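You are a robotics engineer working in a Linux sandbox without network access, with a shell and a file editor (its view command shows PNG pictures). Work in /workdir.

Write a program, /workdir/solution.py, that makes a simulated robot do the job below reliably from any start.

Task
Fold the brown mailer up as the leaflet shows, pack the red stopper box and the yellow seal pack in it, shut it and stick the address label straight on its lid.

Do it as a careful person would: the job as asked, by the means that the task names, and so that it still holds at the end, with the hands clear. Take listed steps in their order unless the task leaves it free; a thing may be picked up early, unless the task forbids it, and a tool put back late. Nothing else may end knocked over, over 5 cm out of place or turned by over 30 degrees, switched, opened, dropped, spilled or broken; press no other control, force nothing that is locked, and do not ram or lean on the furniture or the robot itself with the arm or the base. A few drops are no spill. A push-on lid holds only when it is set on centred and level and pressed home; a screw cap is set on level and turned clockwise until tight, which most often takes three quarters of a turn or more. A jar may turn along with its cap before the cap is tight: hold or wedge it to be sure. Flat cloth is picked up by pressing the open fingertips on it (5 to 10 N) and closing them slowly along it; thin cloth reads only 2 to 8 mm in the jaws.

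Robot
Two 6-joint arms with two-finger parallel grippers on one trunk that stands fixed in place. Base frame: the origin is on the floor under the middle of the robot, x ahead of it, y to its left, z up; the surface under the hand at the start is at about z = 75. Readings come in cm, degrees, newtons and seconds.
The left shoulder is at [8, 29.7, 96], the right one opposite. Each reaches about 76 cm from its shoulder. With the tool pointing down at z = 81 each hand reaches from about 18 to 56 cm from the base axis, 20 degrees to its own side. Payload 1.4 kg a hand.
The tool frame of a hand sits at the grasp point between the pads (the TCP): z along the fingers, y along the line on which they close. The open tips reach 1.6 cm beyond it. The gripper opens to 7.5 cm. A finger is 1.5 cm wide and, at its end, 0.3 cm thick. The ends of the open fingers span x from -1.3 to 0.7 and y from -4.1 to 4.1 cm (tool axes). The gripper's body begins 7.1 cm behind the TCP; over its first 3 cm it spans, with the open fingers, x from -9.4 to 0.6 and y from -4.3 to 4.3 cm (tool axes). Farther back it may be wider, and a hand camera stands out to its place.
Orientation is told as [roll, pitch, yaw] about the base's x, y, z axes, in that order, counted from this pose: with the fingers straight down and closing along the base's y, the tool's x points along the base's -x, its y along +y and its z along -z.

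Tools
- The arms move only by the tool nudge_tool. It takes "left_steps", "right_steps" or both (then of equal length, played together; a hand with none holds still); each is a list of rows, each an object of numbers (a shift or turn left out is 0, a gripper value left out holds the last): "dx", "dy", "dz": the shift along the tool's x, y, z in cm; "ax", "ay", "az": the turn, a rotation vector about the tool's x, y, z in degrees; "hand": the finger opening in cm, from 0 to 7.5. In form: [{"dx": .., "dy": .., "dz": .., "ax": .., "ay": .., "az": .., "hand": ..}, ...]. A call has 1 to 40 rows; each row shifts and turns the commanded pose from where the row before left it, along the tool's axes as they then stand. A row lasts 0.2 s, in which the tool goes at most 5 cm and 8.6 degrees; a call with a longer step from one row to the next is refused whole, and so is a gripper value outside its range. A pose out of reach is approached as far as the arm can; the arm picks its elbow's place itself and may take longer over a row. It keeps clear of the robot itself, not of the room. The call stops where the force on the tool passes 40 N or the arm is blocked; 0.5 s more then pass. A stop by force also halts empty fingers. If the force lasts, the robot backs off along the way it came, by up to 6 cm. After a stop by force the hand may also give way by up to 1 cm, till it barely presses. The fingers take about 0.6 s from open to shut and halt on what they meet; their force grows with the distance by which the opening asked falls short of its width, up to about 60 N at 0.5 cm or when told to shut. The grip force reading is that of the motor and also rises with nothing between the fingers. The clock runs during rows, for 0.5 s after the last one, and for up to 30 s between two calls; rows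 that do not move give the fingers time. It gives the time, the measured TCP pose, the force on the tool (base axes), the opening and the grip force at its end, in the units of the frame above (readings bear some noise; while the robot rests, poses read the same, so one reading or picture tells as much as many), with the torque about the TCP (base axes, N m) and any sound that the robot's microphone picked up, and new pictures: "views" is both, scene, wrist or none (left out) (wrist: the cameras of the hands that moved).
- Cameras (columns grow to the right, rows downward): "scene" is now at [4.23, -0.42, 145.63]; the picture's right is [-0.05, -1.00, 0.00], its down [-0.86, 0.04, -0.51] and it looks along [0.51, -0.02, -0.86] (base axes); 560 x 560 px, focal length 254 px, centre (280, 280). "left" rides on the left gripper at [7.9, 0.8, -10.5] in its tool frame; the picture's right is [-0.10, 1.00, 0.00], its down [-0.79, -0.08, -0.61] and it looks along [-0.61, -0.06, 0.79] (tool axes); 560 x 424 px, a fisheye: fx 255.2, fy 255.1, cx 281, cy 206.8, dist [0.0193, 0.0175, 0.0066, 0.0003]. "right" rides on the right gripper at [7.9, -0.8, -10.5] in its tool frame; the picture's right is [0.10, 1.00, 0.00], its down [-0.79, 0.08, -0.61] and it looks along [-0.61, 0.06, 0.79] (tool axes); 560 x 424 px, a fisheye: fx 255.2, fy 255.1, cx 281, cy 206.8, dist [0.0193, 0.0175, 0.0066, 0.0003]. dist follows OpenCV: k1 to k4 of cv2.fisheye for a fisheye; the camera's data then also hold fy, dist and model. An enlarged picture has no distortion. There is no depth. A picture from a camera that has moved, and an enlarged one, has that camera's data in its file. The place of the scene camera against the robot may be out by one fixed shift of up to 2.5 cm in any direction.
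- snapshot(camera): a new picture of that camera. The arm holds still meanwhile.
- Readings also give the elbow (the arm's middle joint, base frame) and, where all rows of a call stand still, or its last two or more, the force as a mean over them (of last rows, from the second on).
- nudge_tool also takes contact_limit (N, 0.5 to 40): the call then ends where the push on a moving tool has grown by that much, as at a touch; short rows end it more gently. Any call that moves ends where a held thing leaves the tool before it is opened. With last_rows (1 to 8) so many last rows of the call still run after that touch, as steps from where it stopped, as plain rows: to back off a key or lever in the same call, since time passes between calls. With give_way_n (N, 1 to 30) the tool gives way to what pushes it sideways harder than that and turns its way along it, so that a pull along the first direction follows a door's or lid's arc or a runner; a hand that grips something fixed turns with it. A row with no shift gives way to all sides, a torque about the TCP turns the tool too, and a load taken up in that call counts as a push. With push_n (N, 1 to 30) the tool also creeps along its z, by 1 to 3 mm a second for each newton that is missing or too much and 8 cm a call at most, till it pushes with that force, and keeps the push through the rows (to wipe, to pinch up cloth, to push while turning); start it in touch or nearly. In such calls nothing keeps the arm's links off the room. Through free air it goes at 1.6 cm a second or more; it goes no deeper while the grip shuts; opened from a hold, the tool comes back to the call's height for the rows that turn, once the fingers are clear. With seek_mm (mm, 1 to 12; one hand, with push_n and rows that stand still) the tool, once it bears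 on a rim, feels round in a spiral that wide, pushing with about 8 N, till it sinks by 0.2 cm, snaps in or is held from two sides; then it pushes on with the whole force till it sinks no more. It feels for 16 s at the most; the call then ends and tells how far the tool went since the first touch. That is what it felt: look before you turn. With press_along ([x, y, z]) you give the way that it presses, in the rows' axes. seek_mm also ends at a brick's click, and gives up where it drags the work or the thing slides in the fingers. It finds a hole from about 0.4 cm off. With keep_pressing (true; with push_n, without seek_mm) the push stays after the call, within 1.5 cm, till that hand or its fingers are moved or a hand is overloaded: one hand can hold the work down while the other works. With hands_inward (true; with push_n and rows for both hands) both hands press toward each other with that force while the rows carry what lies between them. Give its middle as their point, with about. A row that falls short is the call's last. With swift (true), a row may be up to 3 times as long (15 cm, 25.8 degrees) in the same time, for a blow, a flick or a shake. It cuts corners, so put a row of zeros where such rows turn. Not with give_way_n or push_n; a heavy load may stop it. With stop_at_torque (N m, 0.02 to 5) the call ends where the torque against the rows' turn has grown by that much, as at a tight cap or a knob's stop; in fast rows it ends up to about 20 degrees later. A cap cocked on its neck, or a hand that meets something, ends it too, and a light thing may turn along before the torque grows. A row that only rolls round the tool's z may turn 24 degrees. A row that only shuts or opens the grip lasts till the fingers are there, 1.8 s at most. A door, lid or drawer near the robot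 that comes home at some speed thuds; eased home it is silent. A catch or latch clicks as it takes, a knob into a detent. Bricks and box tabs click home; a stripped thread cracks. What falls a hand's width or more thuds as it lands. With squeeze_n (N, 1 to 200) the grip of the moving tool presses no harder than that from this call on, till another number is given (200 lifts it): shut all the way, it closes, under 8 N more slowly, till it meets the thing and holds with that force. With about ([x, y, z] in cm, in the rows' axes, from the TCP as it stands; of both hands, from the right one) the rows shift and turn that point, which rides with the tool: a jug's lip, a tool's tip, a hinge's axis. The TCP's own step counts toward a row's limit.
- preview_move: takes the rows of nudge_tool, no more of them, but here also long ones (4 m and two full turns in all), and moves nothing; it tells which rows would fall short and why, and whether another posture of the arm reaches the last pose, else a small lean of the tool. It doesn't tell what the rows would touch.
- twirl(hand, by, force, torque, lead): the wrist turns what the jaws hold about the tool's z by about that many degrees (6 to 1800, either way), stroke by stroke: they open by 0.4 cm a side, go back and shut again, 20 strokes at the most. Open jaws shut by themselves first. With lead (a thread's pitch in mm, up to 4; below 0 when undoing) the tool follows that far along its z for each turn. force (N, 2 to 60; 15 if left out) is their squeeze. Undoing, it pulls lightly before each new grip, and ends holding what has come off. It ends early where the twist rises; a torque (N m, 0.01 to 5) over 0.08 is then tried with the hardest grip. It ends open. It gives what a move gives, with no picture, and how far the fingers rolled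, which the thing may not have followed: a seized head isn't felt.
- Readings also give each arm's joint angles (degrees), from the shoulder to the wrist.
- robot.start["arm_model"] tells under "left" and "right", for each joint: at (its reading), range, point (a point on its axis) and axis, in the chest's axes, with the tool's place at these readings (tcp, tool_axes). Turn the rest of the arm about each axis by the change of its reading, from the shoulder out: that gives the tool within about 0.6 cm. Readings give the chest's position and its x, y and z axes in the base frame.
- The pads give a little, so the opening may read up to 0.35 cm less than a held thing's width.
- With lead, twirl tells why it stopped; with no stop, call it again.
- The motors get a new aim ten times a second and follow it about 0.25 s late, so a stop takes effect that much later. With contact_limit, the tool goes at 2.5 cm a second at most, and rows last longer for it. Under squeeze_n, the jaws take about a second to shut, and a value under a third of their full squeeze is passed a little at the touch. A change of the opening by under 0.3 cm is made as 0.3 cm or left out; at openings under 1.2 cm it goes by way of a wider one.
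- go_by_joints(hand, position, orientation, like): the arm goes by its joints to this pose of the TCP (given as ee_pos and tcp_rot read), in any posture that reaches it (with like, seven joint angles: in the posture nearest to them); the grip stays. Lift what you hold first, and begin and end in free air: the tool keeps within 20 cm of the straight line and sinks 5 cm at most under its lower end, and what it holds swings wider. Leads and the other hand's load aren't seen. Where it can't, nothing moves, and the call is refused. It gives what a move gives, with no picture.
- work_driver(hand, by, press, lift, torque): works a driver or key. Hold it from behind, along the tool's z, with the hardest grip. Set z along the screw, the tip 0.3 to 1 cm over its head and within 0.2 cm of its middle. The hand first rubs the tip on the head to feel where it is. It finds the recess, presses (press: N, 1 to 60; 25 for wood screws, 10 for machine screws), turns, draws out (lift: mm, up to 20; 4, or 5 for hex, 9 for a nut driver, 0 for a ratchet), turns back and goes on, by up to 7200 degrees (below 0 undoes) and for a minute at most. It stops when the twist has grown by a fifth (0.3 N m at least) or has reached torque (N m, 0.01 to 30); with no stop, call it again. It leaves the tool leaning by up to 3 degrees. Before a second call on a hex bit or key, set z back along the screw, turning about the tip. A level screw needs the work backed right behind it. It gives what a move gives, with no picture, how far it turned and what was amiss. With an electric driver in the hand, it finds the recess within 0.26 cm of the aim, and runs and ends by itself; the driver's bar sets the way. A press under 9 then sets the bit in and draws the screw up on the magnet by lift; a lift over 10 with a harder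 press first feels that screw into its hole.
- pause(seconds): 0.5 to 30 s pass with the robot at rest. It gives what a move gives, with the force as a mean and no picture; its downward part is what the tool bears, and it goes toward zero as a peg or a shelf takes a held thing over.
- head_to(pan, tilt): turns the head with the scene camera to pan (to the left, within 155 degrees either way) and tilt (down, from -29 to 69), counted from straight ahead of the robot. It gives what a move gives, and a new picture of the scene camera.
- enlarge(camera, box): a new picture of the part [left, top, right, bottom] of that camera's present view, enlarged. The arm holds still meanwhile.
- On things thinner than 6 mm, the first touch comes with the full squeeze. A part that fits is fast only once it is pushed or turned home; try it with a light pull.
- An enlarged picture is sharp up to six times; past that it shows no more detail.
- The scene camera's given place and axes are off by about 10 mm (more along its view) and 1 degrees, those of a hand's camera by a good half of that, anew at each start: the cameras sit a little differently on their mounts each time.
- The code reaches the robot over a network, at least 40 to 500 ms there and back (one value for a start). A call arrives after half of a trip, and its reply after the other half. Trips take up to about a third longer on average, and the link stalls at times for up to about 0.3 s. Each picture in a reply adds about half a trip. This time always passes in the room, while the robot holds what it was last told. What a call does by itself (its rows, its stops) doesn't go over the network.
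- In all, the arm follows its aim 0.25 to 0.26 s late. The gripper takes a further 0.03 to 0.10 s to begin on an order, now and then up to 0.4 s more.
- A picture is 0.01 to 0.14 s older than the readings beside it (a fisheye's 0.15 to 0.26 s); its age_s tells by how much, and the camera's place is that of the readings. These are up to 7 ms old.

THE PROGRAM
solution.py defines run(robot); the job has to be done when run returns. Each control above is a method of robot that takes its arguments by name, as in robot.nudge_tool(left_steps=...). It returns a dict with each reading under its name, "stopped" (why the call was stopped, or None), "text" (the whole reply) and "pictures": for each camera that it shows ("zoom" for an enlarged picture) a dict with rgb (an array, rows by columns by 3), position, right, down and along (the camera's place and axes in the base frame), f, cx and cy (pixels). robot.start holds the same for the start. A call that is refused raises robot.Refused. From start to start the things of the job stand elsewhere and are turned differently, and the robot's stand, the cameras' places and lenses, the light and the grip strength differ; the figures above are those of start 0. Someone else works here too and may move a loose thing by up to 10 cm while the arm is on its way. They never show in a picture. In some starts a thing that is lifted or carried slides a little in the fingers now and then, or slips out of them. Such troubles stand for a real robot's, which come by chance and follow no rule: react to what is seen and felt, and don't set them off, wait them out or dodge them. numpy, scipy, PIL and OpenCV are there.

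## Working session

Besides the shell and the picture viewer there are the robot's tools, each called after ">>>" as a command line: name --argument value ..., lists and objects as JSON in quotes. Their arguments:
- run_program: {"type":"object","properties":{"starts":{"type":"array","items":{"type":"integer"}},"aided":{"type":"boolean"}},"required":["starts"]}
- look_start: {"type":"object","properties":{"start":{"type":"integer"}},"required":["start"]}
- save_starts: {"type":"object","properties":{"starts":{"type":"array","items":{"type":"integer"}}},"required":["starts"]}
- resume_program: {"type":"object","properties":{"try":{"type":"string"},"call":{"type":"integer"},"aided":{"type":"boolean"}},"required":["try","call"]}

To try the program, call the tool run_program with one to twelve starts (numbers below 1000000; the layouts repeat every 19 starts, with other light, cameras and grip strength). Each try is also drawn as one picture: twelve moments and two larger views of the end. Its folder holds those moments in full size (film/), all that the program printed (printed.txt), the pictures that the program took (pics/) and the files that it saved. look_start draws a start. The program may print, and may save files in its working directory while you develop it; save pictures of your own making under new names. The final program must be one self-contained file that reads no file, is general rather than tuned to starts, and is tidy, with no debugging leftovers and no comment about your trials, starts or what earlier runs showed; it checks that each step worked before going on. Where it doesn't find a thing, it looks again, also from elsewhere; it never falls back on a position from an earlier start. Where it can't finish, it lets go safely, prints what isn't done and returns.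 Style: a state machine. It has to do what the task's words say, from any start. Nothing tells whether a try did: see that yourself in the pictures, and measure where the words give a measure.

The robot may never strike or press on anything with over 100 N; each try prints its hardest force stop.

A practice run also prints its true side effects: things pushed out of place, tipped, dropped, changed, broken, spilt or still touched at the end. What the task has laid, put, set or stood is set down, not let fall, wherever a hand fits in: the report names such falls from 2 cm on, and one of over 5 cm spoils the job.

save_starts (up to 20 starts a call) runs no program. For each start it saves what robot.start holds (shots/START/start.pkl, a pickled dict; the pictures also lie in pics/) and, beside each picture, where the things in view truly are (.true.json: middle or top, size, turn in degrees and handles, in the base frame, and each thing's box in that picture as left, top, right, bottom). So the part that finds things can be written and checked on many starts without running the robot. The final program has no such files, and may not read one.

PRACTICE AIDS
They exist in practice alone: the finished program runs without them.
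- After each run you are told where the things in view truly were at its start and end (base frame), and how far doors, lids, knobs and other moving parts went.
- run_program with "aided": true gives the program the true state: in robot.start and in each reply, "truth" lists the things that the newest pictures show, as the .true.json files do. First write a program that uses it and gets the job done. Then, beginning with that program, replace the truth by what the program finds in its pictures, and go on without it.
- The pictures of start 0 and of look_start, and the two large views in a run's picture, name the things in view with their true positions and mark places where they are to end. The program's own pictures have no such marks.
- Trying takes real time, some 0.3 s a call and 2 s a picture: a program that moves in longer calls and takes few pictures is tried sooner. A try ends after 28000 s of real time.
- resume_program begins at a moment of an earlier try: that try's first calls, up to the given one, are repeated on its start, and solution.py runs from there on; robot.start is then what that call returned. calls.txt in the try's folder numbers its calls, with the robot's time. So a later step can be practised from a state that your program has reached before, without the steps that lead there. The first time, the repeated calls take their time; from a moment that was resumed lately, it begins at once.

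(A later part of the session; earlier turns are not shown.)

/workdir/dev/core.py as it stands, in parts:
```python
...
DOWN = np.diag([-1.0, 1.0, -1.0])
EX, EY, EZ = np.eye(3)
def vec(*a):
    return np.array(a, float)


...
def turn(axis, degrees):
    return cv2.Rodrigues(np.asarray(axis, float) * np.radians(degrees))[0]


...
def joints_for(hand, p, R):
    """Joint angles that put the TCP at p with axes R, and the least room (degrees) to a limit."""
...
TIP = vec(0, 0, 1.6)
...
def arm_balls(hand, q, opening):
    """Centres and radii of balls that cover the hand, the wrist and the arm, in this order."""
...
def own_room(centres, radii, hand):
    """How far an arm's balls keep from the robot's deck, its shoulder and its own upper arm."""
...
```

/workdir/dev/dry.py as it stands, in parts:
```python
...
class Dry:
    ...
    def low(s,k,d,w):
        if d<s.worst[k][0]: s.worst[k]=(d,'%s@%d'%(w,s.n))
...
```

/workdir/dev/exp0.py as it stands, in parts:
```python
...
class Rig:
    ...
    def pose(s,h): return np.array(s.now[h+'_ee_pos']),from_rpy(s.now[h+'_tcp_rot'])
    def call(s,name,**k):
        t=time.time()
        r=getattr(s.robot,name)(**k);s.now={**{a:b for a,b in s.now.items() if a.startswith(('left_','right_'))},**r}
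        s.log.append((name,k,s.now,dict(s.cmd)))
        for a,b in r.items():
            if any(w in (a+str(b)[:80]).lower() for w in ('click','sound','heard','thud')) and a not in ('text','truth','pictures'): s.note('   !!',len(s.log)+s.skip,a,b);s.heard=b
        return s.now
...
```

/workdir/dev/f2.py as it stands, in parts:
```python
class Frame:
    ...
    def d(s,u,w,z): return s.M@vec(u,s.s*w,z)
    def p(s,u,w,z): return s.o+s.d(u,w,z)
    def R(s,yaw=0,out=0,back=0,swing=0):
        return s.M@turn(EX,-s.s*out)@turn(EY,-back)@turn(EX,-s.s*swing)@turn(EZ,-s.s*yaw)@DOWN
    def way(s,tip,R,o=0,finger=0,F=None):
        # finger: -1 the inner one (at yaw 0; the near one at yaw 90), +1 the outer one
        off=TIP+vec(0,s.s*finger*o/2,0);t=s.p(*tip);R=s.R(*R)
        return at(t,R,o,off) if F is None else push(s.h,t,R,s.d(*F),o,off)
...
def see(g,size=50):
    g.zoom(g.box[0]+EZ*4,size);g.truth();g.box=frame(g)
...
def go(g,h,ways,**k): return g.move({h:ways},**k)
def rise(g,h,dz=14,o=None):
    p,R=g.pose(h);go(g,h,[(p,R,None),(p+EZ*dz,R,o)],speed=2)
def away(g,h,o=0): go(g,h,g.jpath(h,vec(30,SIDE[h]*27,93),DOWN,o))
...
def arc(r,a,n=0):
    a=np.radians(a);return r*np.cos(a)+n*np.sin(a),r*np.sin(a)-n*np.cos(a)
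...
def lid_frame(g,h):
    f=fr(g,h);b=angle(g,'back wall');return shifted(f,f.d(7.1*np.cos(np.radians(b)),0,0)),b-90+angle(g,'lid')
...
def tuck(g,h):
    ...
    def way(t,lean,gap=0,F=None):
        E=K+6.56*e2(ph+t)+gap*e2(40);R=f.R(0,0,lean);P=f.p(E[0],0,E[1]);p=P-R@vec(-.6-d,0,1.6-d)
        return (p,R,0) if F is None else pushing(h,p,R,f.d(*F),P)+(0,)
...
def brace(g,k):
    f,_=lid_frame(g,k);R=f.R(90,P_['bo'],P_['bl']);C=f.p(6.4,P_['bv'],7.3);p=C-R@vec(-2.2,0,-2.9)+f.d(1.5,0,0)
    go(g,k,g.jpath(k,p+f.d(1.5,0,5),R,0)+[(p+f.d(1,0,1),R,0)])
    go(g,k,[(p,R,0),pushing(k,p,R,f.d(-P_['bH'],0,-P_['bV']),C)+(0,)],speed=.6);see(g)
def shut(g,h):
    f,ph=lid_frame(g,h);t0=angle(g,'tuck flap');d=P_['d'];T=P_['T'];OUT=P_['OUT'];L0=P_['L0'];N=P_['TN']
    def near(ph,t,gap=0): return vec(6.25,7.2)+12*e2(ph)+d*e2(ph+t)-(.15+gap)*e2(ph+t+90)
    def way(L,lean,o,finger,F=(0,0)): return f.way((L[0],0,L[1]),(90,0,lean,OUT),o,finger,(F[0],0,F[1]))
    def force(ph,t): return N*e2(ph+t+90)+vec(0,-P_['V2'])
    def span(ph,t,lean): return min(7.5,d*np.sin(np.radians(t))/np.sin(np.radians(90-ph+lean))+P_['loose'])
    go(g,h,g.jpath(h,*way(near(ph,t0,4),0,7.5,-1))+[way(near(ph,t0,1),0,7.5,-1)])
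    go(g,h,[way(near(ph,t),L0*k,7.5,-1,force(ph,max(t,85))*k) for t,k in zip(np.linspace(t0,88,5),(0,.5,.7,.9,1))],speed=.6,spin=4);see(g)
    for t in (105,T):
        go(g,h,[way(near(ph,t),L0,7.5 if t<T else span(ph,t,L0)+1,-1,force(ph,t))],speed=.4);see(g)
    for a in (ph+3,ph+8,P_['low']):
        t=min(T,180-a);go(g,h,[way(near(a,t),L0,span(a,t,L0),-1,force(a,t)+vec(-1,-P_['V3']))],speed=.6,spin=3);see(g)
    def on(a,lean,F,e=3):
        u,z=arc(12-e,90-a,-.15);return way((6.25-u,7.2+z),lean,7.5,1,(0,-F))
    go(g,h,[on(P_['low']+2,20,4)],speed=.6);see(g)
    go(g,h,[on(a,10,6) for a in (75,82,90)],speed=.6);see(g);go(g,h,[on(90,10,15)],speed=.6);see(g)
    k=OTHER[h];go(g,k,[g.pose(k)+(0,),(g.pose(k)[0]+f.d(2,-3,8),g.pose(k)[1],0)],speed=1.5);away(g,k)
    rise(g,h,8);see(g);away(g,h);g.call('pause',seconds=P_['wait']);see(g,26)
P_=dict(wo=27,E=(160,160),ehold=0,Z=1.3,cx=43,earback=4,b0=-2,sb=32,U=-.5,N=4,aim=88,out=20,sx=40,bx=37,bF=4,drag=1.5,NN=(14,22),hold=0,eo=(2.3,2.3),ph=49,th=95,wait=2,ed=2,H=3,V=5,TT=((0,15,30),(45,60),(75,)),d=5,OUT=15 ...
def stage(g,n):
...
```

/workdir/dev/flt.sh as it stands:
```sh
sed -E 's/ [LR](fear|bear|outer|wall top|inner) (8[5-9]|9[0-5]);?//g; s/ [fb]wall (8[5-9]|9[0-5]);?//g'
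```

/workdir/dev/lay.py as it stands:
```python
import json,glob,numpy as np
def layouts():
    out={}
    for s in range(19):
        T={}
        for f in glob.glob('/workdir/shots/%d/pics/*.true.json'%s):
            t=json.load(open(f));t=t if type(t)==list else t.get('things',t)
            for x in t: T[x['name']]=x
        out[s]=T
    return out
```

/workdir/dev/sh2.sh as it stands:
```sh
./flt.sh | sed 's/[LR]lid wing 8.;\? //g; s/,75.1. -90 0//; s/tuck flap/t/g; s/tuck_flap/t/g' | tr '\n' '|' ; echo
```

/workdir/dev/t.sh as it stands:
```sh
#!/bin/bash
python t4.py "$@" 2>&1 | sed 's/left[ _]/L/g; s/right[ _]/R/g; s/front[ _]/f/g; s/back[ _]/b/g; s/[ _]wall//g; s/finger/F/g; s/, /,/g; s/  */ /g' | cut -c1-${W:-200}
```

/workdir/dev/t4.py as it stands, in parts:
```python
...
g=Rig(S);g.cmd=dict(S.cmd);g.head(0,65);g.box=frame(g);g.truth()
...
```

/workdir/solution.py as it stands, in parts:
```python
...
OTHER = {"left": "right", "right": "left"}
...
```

View /tmp/a.png

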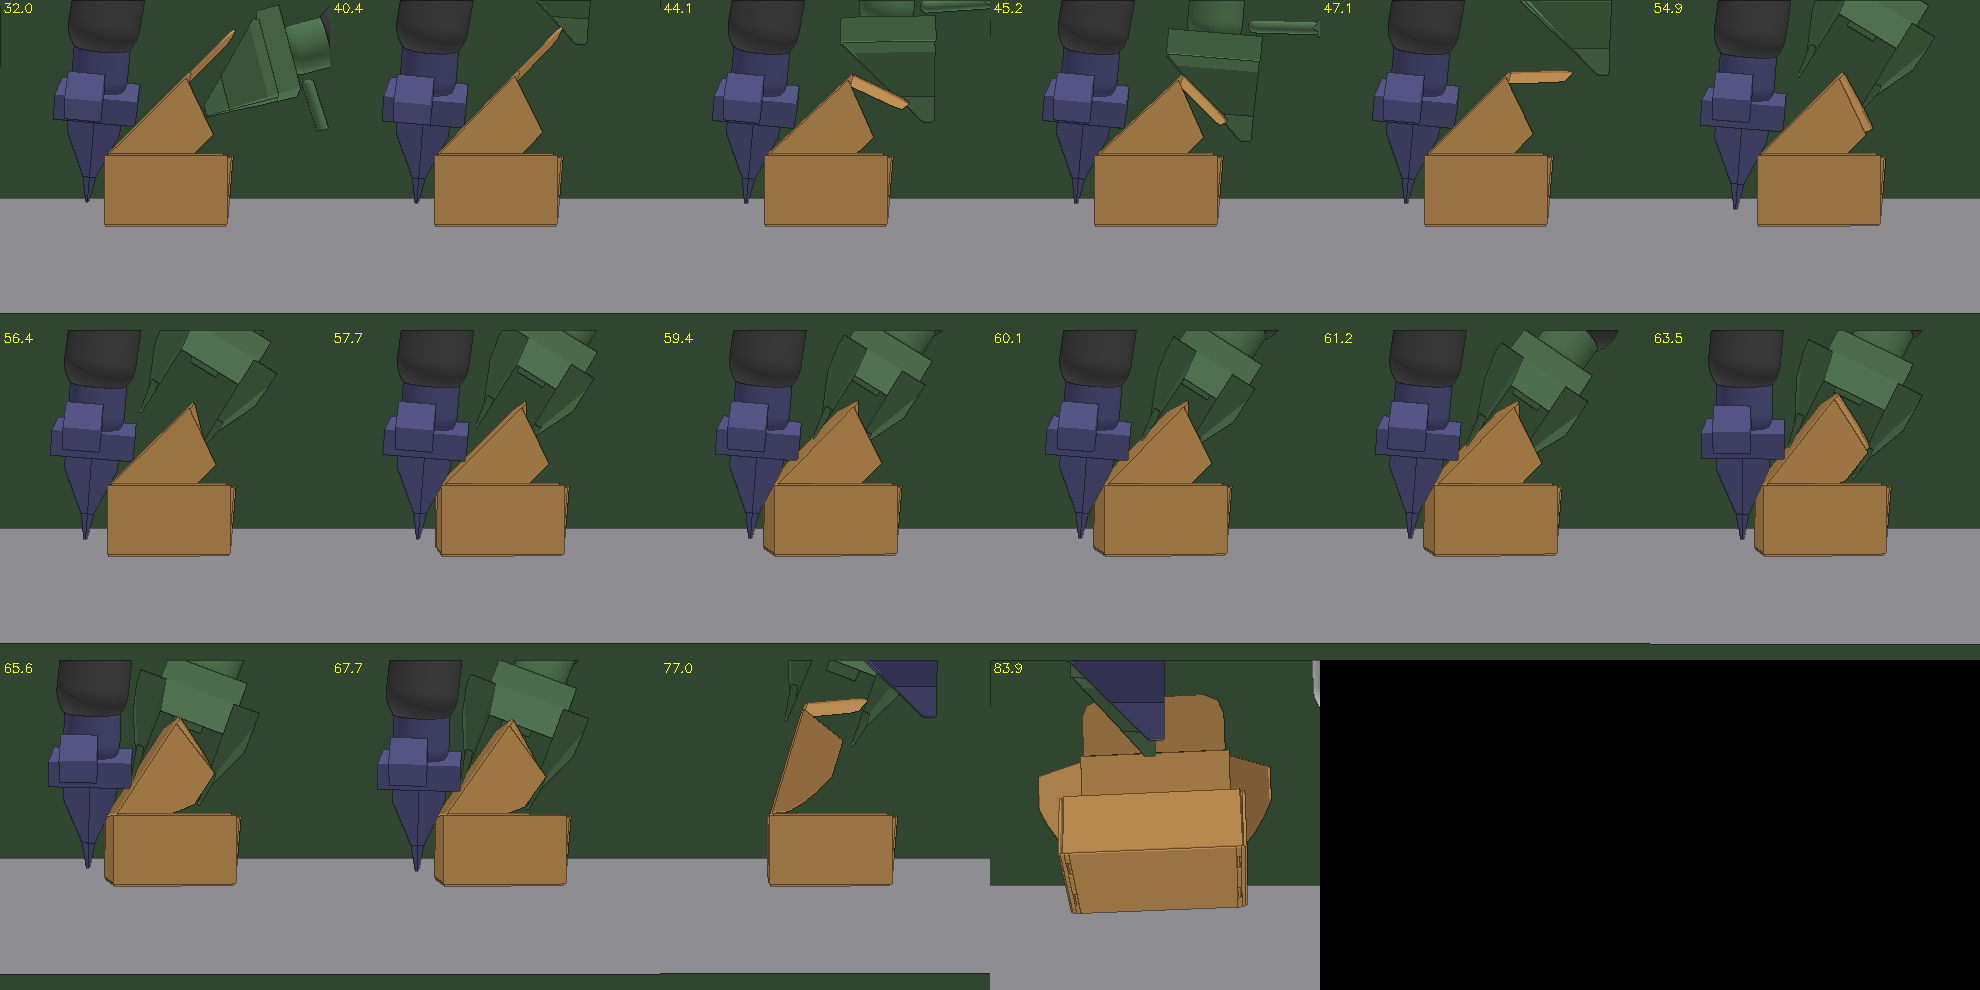

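```bash
cd /workdir/dev; sed -i 's/OUT=15,TN=5,V2=.5,V3=3,L0=30,loose=0,low=63,bo=15,bl=5,bv=2/OUT=25,TN=4.2,V2=.5,V3=4,L0=30,loose=0,low=63,bo=40,bl=0,bv=4.5/; s/T=125/T=118/' f2.py
python - <<'E'
s=open('f2.py').read()
s=s.replace("R=f.R(0,0,lean);P=f.p(E[0],0,E[1])","R=f.R(0,P_['tout'],lean);P=f.p(E[0],P_['tv'],E[1])").replace("ed=2,","ed=2,tout=20,tv=1,")
s=s.replace("    k=OTHER[h];go(g,k,[g.pose(k)+(0,),(g.pose(k)[0]+f.d(2,-3,8),g.pose(k)[1],0)],speed=1.5);away(g,k)\n","")
s=s.replace("rise(g,h,8);see(g);away(g,h);g.call('pause'","rise(g,h,8);k=OTHER[h];go(g,k,[g.pose(k)+(0,),(g.pose(k)[0]+f.d(2,-3,8),g.pose(k)[1],0)],speed=1.5);see(g);away(g,h);away(g,k);g.call('pause'")
open('f2.py','w').write(s)
E
W=300 ./t.sh f2.py 8 9 tag=p c='(41,7)' yaw=0 load=.1 az=90 el=0 size=36 cols=6 | bash sh2.sh
```

```text
 T 1 M [41.3,7.0; lid 45; # |== stage 8 t 23| route 3 0 0.8 # | T 4 M [41.3,7.0; lid 44; # bwall|LFb 6,LFb|lid 1| route 4 0 1.2 # | T 7 M [41.3,7.0; lid 44; t 28; # bwall|LFb 5,LFb|lid 2,RFa|t 8| T 9 M [41.3,7.0; lid 44; t 63; # bwall|LFb 5,LFb|lid 1,RFa|t 7| T 11 M [41.3,7.0; lid 44; t 82; # bwall|LFb 5,LFb|lid 1,RFa|t 5| T 13 M [41.3,7.0; lid 43; t 39; # bwall|LFb 5,LFb|lid 1,RFa|t 4|== stage 9 t 46| route 4 0 0.2 # | T 16 M [41.3,7.0; lid 43; t 91; # bwall|LFb 5,LFb|lid 2,RFa|t 6| T 18 M [41.3,7.0; lid 43; t 105; # bwall|LFb 4,LFb|lid 2,RFa|t 5| T 20 M [41.7,6.8,75.1] -88 0; lid 42; t 116; # bwall|LFb 5,LFb|lid 2,RFa|t 5| T 22 M [41.9,6.7,75.1] -86 0; lid 41; t 121; # bwall|LFb 7,RFa|t 5,LFb|lid 1,lid|RFa 3| T 24 M [41.9,6.7,75.1] -86 0; lid 43; t 122; # bwall|LFb 6,LFb|lid 0,lid|RFa 3,RFa|t 5| T 26 M [41.9,6.7,75.1] -86 0; lid 46; t 126; # bwall|LFb 7,RFa|t 5,lid|RFa 5| T 28 M [40.0,6.7,75.1] -87 0; lid 40; t 102; # bwall|LFb 11,lid|RFa 16,RFa|t 10| T 30 M [39.9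,6.7,75.1] -87 0; lid 36; t 108; # bwall|LFb 5,lid|RFa 20,RFa|t 13,Lbody|lid 6| T 32 M [39.9,6.7,75.1] -87 0; lid 38; t 111; # Lbody|lid 4,lid|RFa 21,RFa|t 7| T 35 M [39.5,6.5,75.1] -87 0; lid 19; t 65; Llid wing 47; Rlid wing 47 # Lbody|lid 7,lid|RFa 20,RFa|t 7,!ARMS|b2-w2 4| route 4 0 0.0 # | route 4 0 0.2 # RFa|t 45| T 39 M [26.2,-8.8,84.0] -220 67; bwall 84; lid 18; t 55; Llid wing 47; Rlid wing 47 # RFa|t 40|
```

View /tmp/a.png

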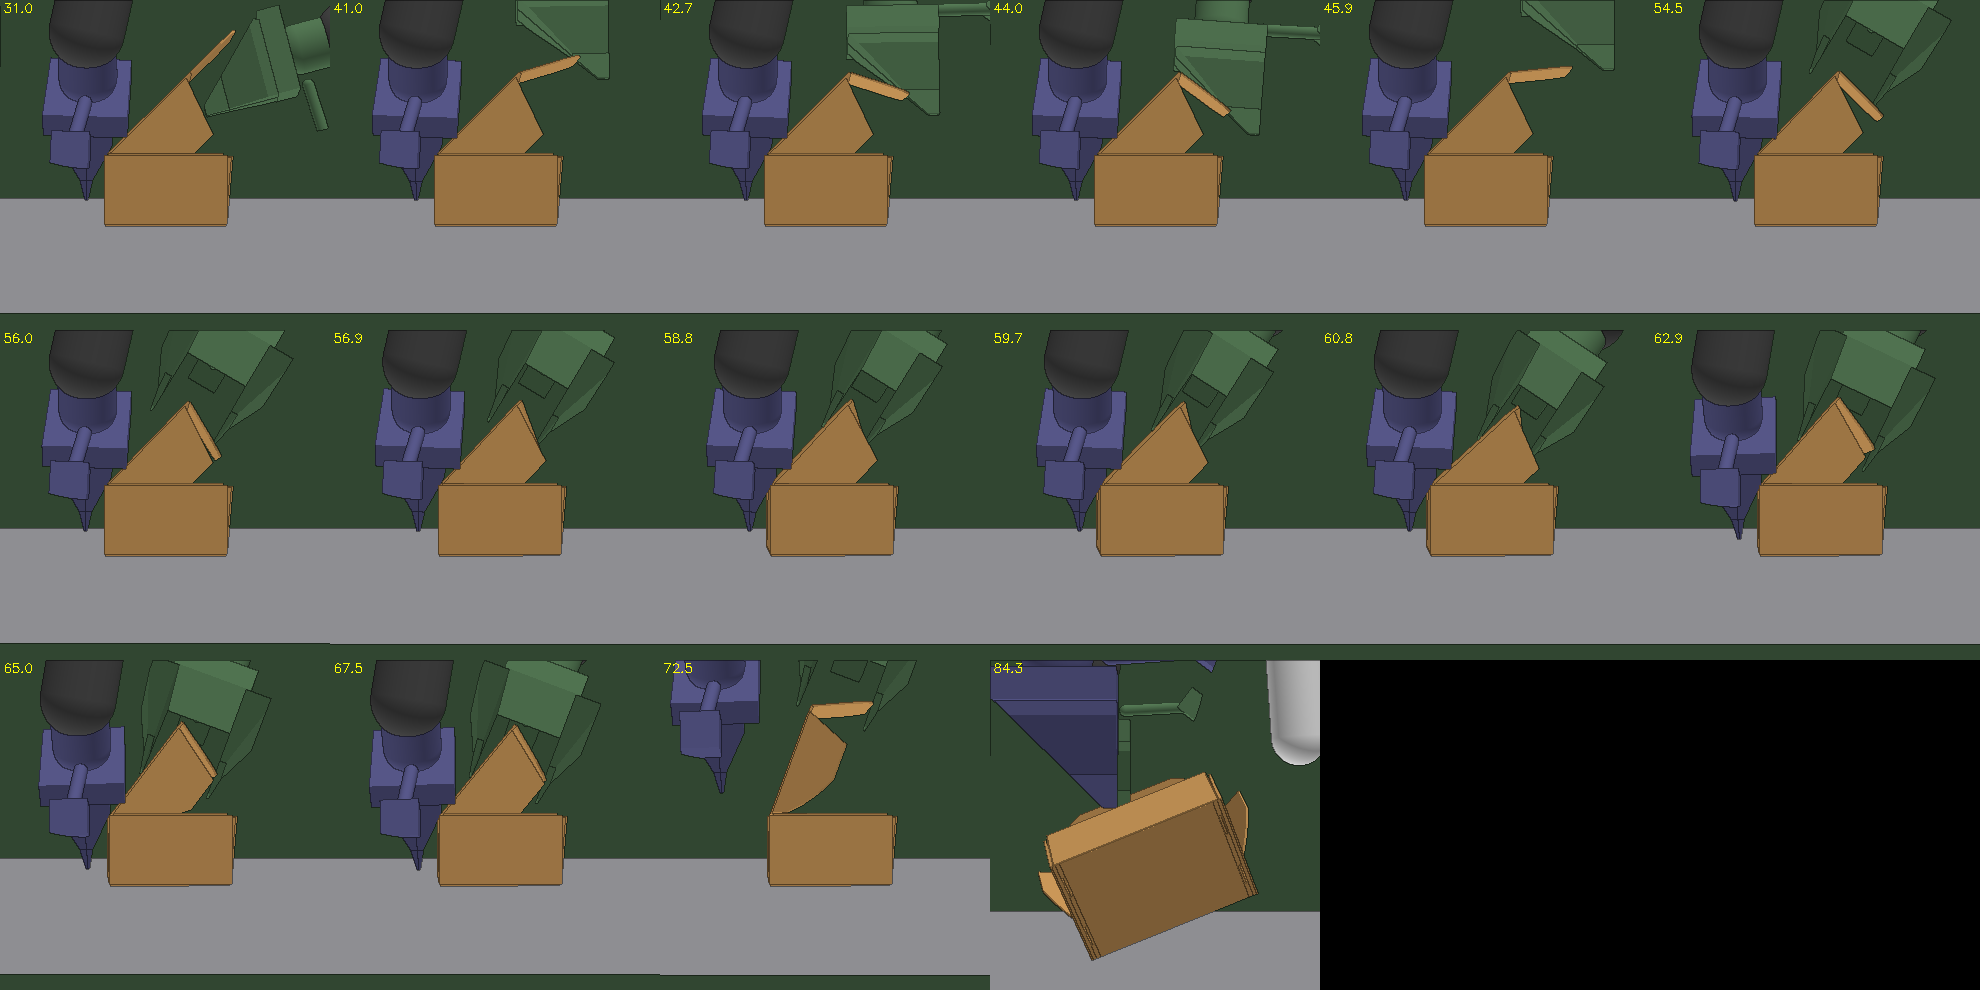

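```bash
cd /workdir/dev; python - <<'E'
s=open('f2.py').read()
a=s.index("    for t in (105,T):\n");b=s.index("    def on(a,lean,F,e=3):")
s=s[:a]+'''    go(g,h,[way(near(ph,t),L0,7.5,-1,force(ph,t)) for t in (100,T)],speed=.5);see(g)
    o=span(ph,T,L0)
    go(g,h,[way(near(ph,T),L0,x,-1,force(ph,T)*k) for x,k in ((6.5,1),(o+.6,1),(o,.6),(o-P_['tight'],.2))],speed=.5);see(g)
    for a in (ph+5,ph+12,P_['low']):
        go(g,h,[way(near(a,T),L0+(a-ph)*P_['follow'],o-P_['tight'],-1,(P_['H3'],-P_['V3']))],speed=.6,spin=3);see(g)
'''+s[b:]
s=s.replace("V3=4,L0=30","V3=5,H3=-1.5,tight=.6,follow=.7,L0=25").replace("bv=4.5","bv=3")
open('f2.py','w').write(s)
E
W=300 ./t.sh f2.py 8 9 tag=p c='(41,7)' yaw=0 load=.1 az=90 el=0 size=36 cols=6 sl='slice(5,17)'| bash sh2.sh
```

```text
 T 1 M [41.3,7.0; lid 45; # |== stage 8 t 23| route 3 0 0.5 # | T 4 M [41.3,7.0; lid 44; # Lbody|lid 9| route 4 0 0.7 # | T 7 M [41.3,7.0; lid 50; t 16; # Lbody|lid 9,RFa|t 8,bwall|LFb 6| T 9 M [41.3,7.0; lid 50; t 52; # bwall|LFb 6,Lbody|lid 2,RFa|t 8| T 11 M [41.3,7.0; lid 50; t 72; # bwall|LFb 5,Lbody|lid 3,RFa|t 5| T 13 M [41.3,7.0; lid 50; t 34; # bwall|LFb 4,Lbody|lid 6,RFa|t 4|== stage 9 t 46| route 4 0 0.2 # | T 16 M [41.3,7.0; lid 50; t 87; # bwall|LFb 4,Lbody|lid 8,RFa|t 6,!ARMS|b2-f2 7,!ARMS|b2-w2 8| T 18 M [41.3,7.0; lid 50; t 116; # !ARMS|b2-w2 14,bwall|LFb 5,Lbody|lid 4,RFa|t 6| T 20 M [41.8,6.7,75.1] -87 0; lid 48; t 125; # !ARMS|b2-w2 19,Lbody|lid 5,RFa|t 6,bwall|LFb 6,lid|RFa 5| T 22 M [41.8,6.8,75.1] -87 0; lid 52; t 125; # !ARMS|b2-w2 3,bwall|LFb 6,Lbody|lid 4,lid|RFa 11,RFa|t 5| T 24 M [41.8,6.8,75.1] -87 0; lid 57; t 124; # bwall|LFb 6,lid|RFa 13,RFa|t 5| T 26 M [41.8,6.8,75.1] -87 0; lid 58; t 124; # bwall|LFb 6,lid|RFa 13,RFa|t 5| T 28 M [40.9,6.8,75.1] -88 0; fwall 83; lid 57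; t 94; # bwall|LFb 8,RFa|t 8,fwall|RFa 7,lid|RFa 13| T 30 M [40.8,6.8,75.1] -88 0; fwall 83; lid 80; t 62; # bwall|LFb 6,lid|RFa 9,RFa|t 2| T 32 M [40.8,6.8,75.1] -88 0; fwall 83; lid 83; t 51; # bwall|LFb 5,lid|RFa 17| T 35 M [40.8,6.8,75.1] -88 0; lid 82; t 65; # bwall|LFb 5,lid|RFa 16| T 39 M [40.8,6.8,75.1] -88 0; lid 81; t 65; # |
```

View /tmp/a.png

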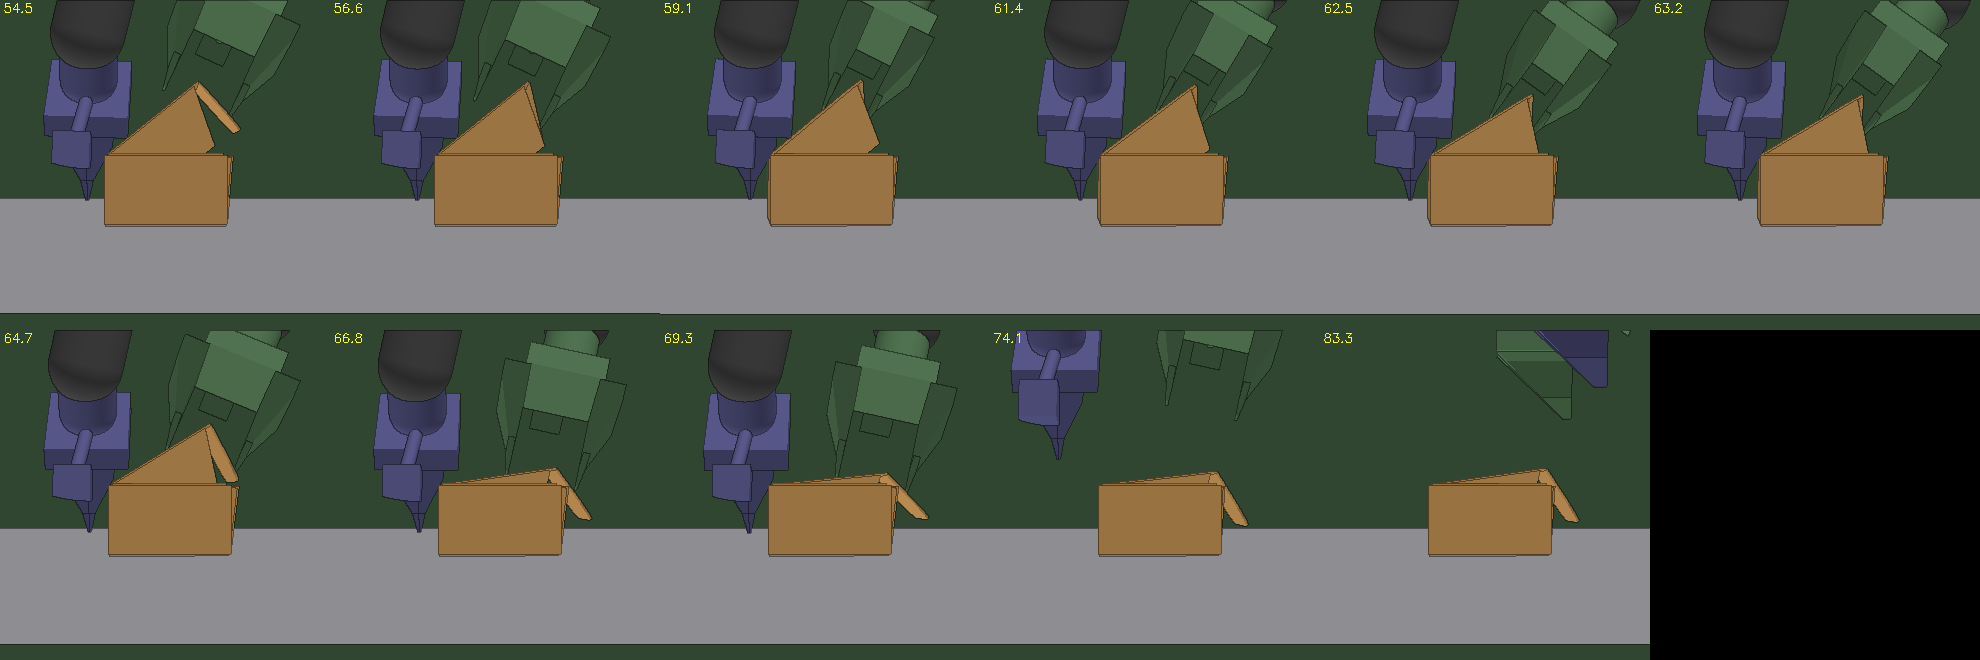

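```bash
cd /workdir/dev; python - <<'E'
s=open('f2.py').read()
a=s.index("    for a in (ph+5,ph+12,P_['low']):\n");b=s.index("    rise(g,h,8);k=OTHER[h]")
s=s[:a]+'''    def low(a): return way(near(a,T),L0+(a-ph)*P_['follow'],o-P_['tight'],-1,(P_['H3'],-P_['V3']))
    a=P_['low'];go(g,h,[low(x) for x in np.linspace(ph,a,5)[1:]],speed=.6,spin=3);see(g)
    for i in range(3):
        e=P_['low']-lid_frame(g,h)[1]
        if e<2: break
        a+=min(e,8);go(g,h,[low(a)],speed=.6,spin=3);see(g)
    p,R=g.pose(h);go(g,h,[(p,R,None),(p-R[:,2]*.5,R,o),(p-R[:,2]*6,R,o)],speed=1);see(g)
    f,ph=lid_frame(g,h)
    def on(a,F,gap=0,e=2.5):
        u,z=arc(12-e,90-a,-.15-gap);return way((6.25-u,7.2+z),5,0,1,(0,-F))
    go(g,h,[on(ph,0,3),on(ph,0,.5)],speed=1.5)
    go(g,h,[on(a,6) for a in np.linspace(ph,90,4)],speed=.6);see(g);go(g,h,[on(90,15)],speed=.6);see(g)
'''+s[b:]
s=s.replace("p=C-R@vec(-2.2,0,-2.9)+f.d(1.5,0,0)","p=C-R@vec(-1.8,0,-2)+f.d(1.1,0,0)").replace("d=5,OUT=25,TN=4.2","d=4.3,OUT=25,TN=5").replace("low=63","low=67").replace("bl=0,bv=3","bl=-3,bv=4")
open('f2.py','w').write(s)
E
W=300 ./t.sh f2.py 8 9 tag=p c='(41,7)' yaw=0 load=.1 az=90 el=0 size=36 cols=6 sl='slice(5,17)'| bash sh2.sh; python dry.py f2.py 7 9 c='[(39,7),(41,7),(43,7),(41,0),(41,12)]' 2>&1 | tail -15
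```

```text
 T 1 M [41.3,7.0; lid 45; # |== stage 8 t 23| route 4 0 0.6 # | T 4 M [41.3,7.0; lid 44; # !GUARD left|link-upper 4,bwall|LFb 6| route 4 0 0.4 # | T 7 M [41.3,7.0; lid 43; t 28; # bwall|LFb 6,RFa|t 8| T 9 M [41.3,7.0; lid 44; t 63; # bwall|LFb 6,RFa|t 7| T 11 M [41.3,7.0; lid 44; t 82; # bwall|LFb 6,RFa|t 5| T 13 M [41.3,7.0; lid 43; t 39; # bwall|LFb 6,RFa|t 4|== stage 9 t 47| route 4 0 0.1 # | T 16 M [41.3,7.0; lid 43; t 91; # bwall|LFb 6,RFa|t 6| T 18 M [41.3,7.0; lid 43; t 116; # bwall|LFb 6,RFa|t 6| T 20 M [42.2,6.5,75.1] -84 0; lid 41; t 126; # bwall|LFb 7,RFa|t 9,!ARMS|b2-w2 4,lid|RFa 9| T 22 M [42.2,6.5,75.1] -84 0; lid 70; t 116; # bwall|LFb 6,lid|RFa 14,RFa|t 7| T 24 M [42.1,6.5,75.1] -84 0; fwall 83; lid 70; t 99; # bwall|LFb 7,lid|RFa 13,RFa|t 7| T 27 M [42.1,6.5,75.1] -84 0; fwall 83; lid 86; t 93; # bwall|LFb 6,lid|RFa 9| T 29 M [42.1,6.5,75.1] -84 0; fwall 83; lid 90; t 89; # bwall|LFb 6,lid|RFa 11| T 32 M [42.0,6.5,75.1] -84 0; fwall 84; lid 90; t 89; # bwall|LFb 6,lid|RFa 10| T 36 M [42.0,6.5,75.1] -84 0; fwall 84; lid 90; t 89; # |
(39, 7) | st 7 reach  -3.2 l q2@8            body  -2.8 l cam-deck@7      arms   4.6 b2-b1@4         
(39, 7) | st 8 reach   1.3 l q2@1            body  -4.3 r cam-deck@7      arms   2.3 b2-b1@3         
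(39, 7) | st 9 reach  23.9 r q3@12           body   3.4 r cam-deck@1      arms  -3.1 b2-w2@3         
(41, 7) | st 7 reach  -0.1 l q2@8            body  -1.1 l link-upper@8    arms   4.6 b2-b1@4         
(41, 7) | st 8 reach   4.5 l q2@1            body  -2.3 r cam-deck@7      arms   1.4 b2-b1@3         
(41, 7) | st 9 reach  23.7 l q3@11           body   4.1 r cam-deck@1      arms  -3.1 b2-w2@4         
(43, 7) | st 7 reach   3.3 l q2@8            body   0.3 l link-upper@8    arms   4.6 b2-b1@4         
(43, 7) | st 8 reach   7.8 l q2@1            body  -0.3 r cam-deck@7      arms   1.5 b2-b1@3         
(43, 7) | st 9 reach  19.3 l q3@11           body   5.3 r cam-deck@1      arms  -3.0 b2-w2@4         
(41, 0) | st 7 reach  11.4 l q2@8            body  -0.8 l cam-deck@7      arms   4.6 b2-b1@4         
(41, 0) | st 8 reach  13.7 r q2@3            body  -2.3 r cam-deck@5      arms   1.9 b2-b1@3         
(41, 0) | st 9 reach  23.9 r q3@12           body   4.2 r cam-deck@1      arms  -3.1 b2-w2@4         
(41, 12) | st 7 reach  -6.4 l q2@8            body  -3.8 l link-upper@8    arms   4.5 b2-b1@4         
(41, 12) | st 8 reach  -1.2 l q2@1            body  -2.3 r cam-deck@7      arms   1.5 b2-b1@3         
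(41, 12) | st 9 reach  18.8 l q3@11           body   4.1 r cam-deck@1      arms  -3.0 b2-w2@4         
```

```bash
cd /workdir/dev
python - <<'E'
from lay import *
L=layouts()
for s,T in L.items():
    m=T['brown mailer'];o=['%2d c(%.0f,%.0f) u%4d'%(s,*m['centre'][:2],(m['yaw']+90+180)%360-180)]
    for n,t in T.items():
        if 'mailer' in n: continue
        o.append('%s(%.0f,%.0f)%d'%(n.split()[0][:3]+n.split()[-1][:3],*t['centre'][:2],(t['yaw']+90)%180-90))
    print(' '.join(o))
print({k:v for k,v in L[9].items() if 'mailer' not in k})
E
```

```text
 0 c(40,8) u -18 redbox(49,37)-15 yelpac(62,30)24 addlab(46,-38)-66
 1 c(43,10) u  32 redbox(39,44)-78 yelpac(56,44)-7 addlab(57,-29)66
 2 c(41,3) u -19 redbox(24,29)-47 yelpac(39,33)-15 addlab(34,-35)-60
 3 c(44,2) u-112 redbox(56,21)11 yelpac(40,37)28 addlab(56,-36)68
 4 c(43,5) u  -7 redbox(40,37)-24 yelpac(55,39)68 addlab(58,-20)55
 5 c(26,-8) u -18 redbox(47,13)-14 yelpac(36,28)17 addlab(40,-41)-73
 6 c(38,3) u   5 redbox(21,22)-82 yelpac(52,33)44 addlab(51,-23)79
 7 c(36,-0) u -20 redbox(31,26)-50 yelpac(64,24)73 addlab(51,-42)-82
 8 c(43,-6) u  47 redbox(46,30)-48 yelpac(63,30)33 addlab(46,-36)-79
 9 c(36,-0) u   5 redbox(50,30)-14 yelpac(71,26)-42 addlab(41,-40)89
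10 c(37,-10) u   8 redbox(48,14)-29 yelpac(43,25)5 addlab(47,-43)65
11 c(33,12) u  -6 redbox(69,27)55 yelpac(52,34)13 addlab(38,-38)-67
12 c(44,-5) u-129 redbox(40,24)-13 yelpac(62,17)-81 addlab(51,-35)-81
13 c(26,-0) u   6 redbox(43,38)-1 yelpac(24,38)-60 addlab(49,-22)80
14 c(30,-0) u  -7 redbox(36,31)-17 yelpac(50,22)-68 addlab(53,-28)84
15 c(39,17) u  29 redbox(24,46)-32 yelpac(51,47)-82 addlab(36,-29)85
16 c(43,-3) u   0 redbox(48,33)-5 yelpac(66,36)-28 addlab(50,-36)-76
17 c(41,-3) u   9 redbox(53,23)5 yelpac(76,12)-44 addlab(59,-33)73
18 c(42,-7) u  11 redbox(58,18)12 yelpac(47,26)-67 addlab(42,-41)75 labfee(46,-42)75
{'red stopper box': {'name': 'red stopper box', 'centre': [49.5, 30.2, 76.4], 'size': [7.5, 5.6, 2.8], 'yaw': 166.0, 'tilt': 0, 'foot_top_z': [75.0, 77.8], 'box': [211, 231, 231, 271]}, 'yellow seal pack': {'name': 'yellow seal pack', 'centre': [71.4, 25.8, 75.9], 'size': [9.5, 5.2, 1.8], 'yaw': 138.0, 'tilt': 0, 'foot_top_z': [75.0, 76.8], 'box': [213, 294, 248, 322]}, 'address label': {'name': 'address label', 'centre': [41.0, -39.5, 82.5], 'size': [6.0, 8.5, 0.0], 'yaw': -91.0, 'tilt': 0, 'foot_top_z': [82.4, 82.6], 'box': [-22, 244, 5, 267]}}
```

```bash
cd /workdir/dev; python top.py
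```

```text
(no output)
```

View /tmp/a.png

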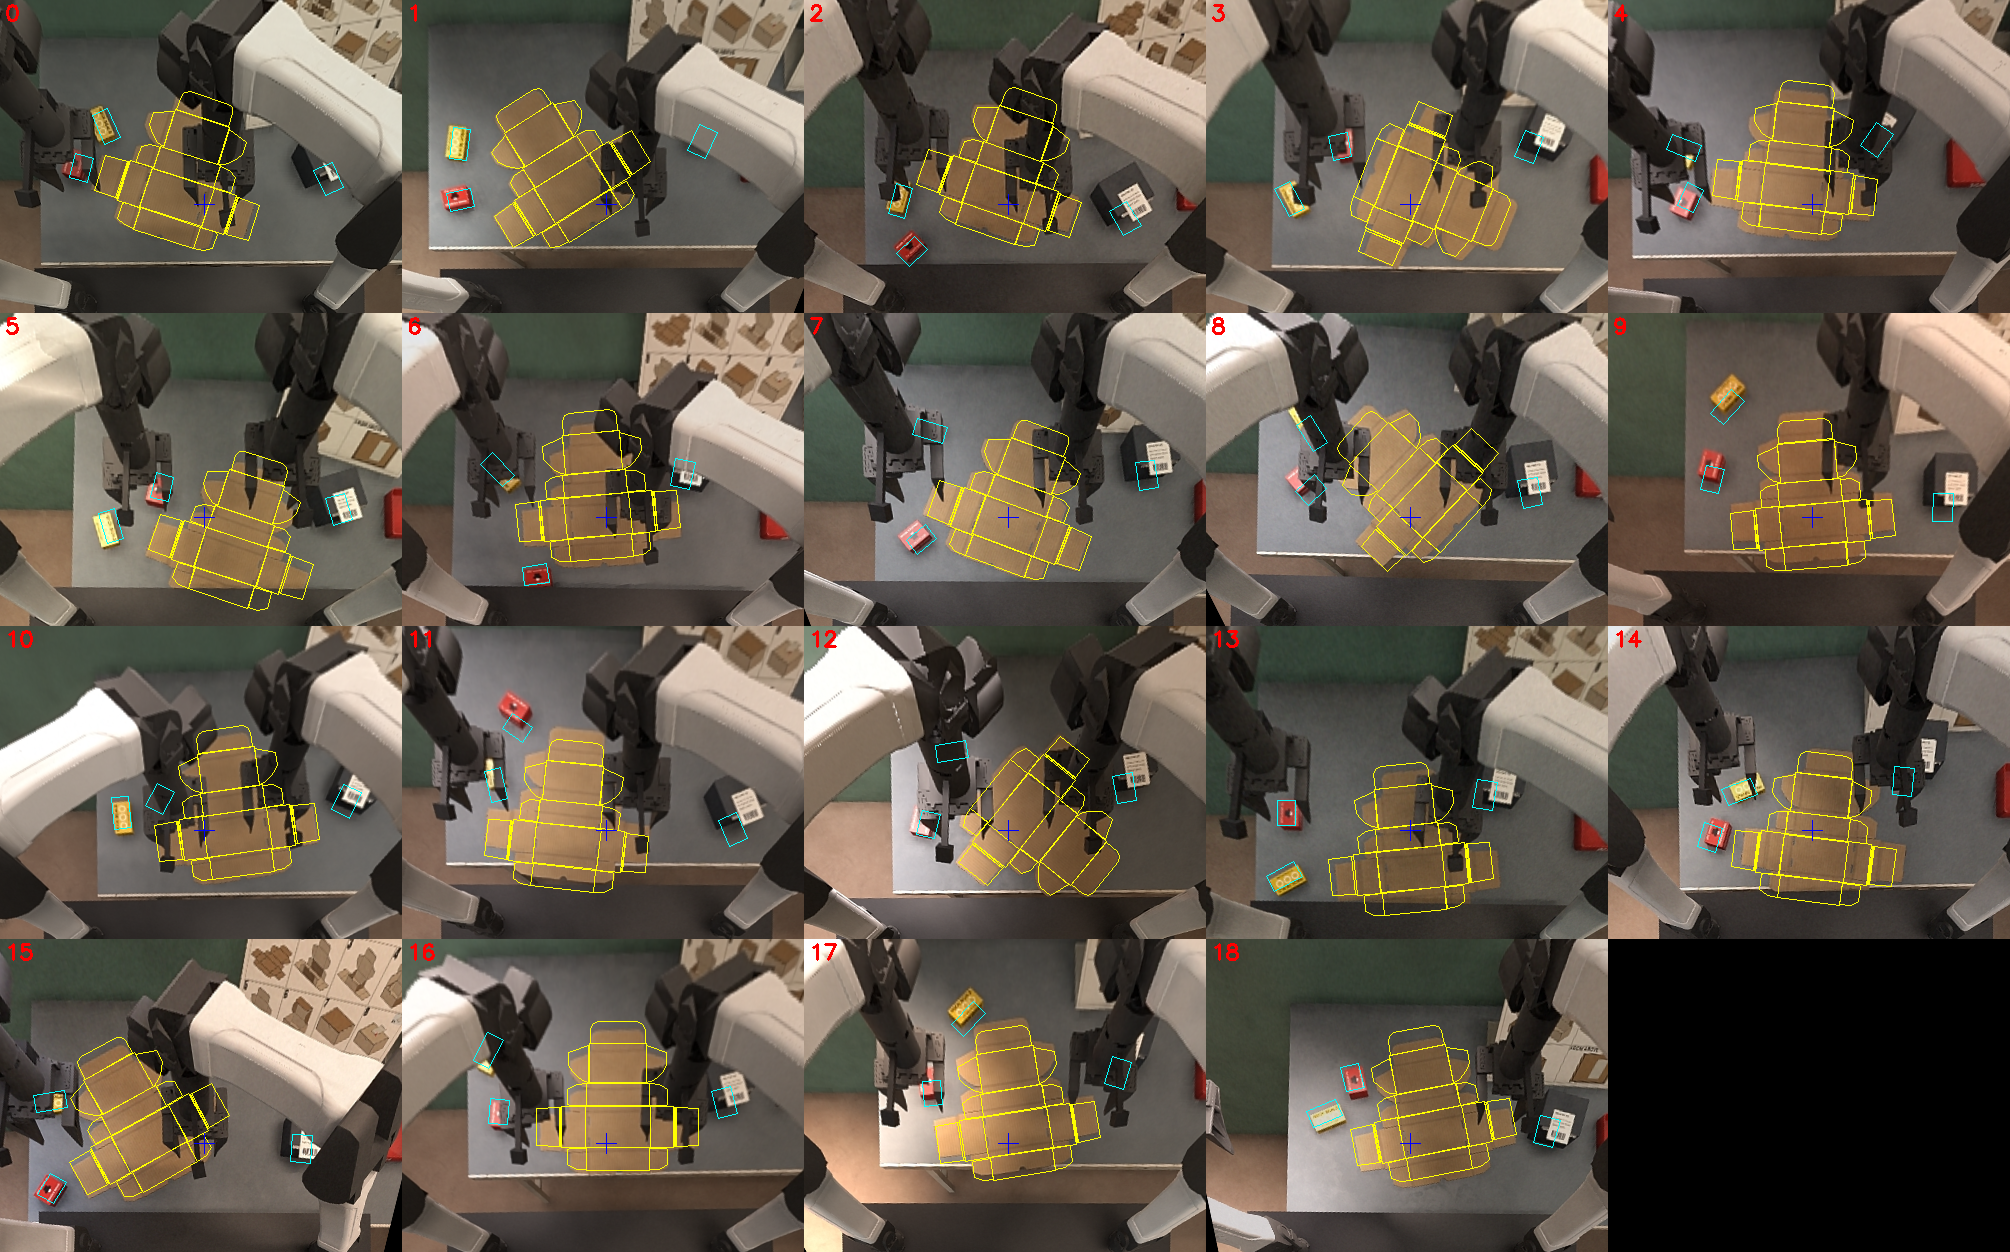

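```bash
cd /workdir/dev; python - <<'E'
from lay import *
from core import *
L=layouts()
for s,T in L.items():
    o='%2d '%s
    for n in ('red stopper box','yellow seal pack'):
        t=T[n];c=vec(*t['centre'][:2],76);ok=[]
        for k in (0,180):
            M=turn(EZ,t['yaw']+k);good=[]
            for lean in range(0,81,10):
                R=M@turn(EY,-lean)@DOWN;best=-99
                for back in (0,1.5,3):
                    p=c-M[:,0]*back-R@TIP
                    r=min(joints_for('left',p,R)[1],joints_for('left',p+EZ*5,R)[1]);q=joints_for('left',p,R)[0]
                    if own_room(*arm_balls('left',q,7.5),'left')<0: r=-1
                    best=max(best,r)
                if best>5: good.append(lean)
            ok.append('%s..%s'%(good[0],good[-1]) if good else '-')
        o+='%s (%.0f,%.0f) %4d %-16s'%(n[:3],*c[:2],(t['yaw']+90)%180-90,' '.join(ok))
    print(o)
E
```

```text
 0 red (49,37)  -15 0..70 -         yel (62,30)   24 - 20..80        
 1 red (39,44)  -78 0..60 0..30     yel (56,44)   -7 - 10..80        
 2 red (24,29)  -47 0..0 -          yel (39,33)  -15 0..60 -         
 3 red (56,21)   11 - 0..70         yel (40,37)   28 0..60 -         
 4 red (40,37)  -24 0..70 -         yel (55,39)   68 0..80 -         
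 5 red (47,13)  -14 0..70 -         yel (36,28)   17 - 0..50         
 6 red (21,22)  -82 - -             yel (52,33)   44 0..80 -         
 7 red (31,26)  -50 0..70 -         yel (64,24)   73 - -             
 8 red (46,30)  -48 0..80 -         yel (63,30)   33 - 20..80        
 9 red (50,30)  -14 - 0..70         yel (71,26)  -42 - 50..80        
10 red (48,14)  -29 - 0..70         yel (43,25)    5 0..60 -         
11 red (69,27)   55 - 60..80        yel (52,34)   13 0..70 -         
12 red (40,24)  -13 - 0..60         yel (62,17)  -81 60..80 -        
13 red (43,38)   -1 - 0..60         yel (24,38)  -60 10..30 0..10    
14 red (36,31)  -17 - 0..50         yel (50,22)  -68 - 0..80         
15 red (24,46)  -32 0..20 0..0      yel (51,47)  -82 0..30 0..70     
16 red (48,33)   -5 0..60 -         yel (66,36)  -28 - 30..80        
17 red (53,23)    5 - 0..70         yel (76,12)  -44 60..80 -        
18 red (58,18)   12 - 10..80        yel (47,26)  -67 0..80 0..0      
```

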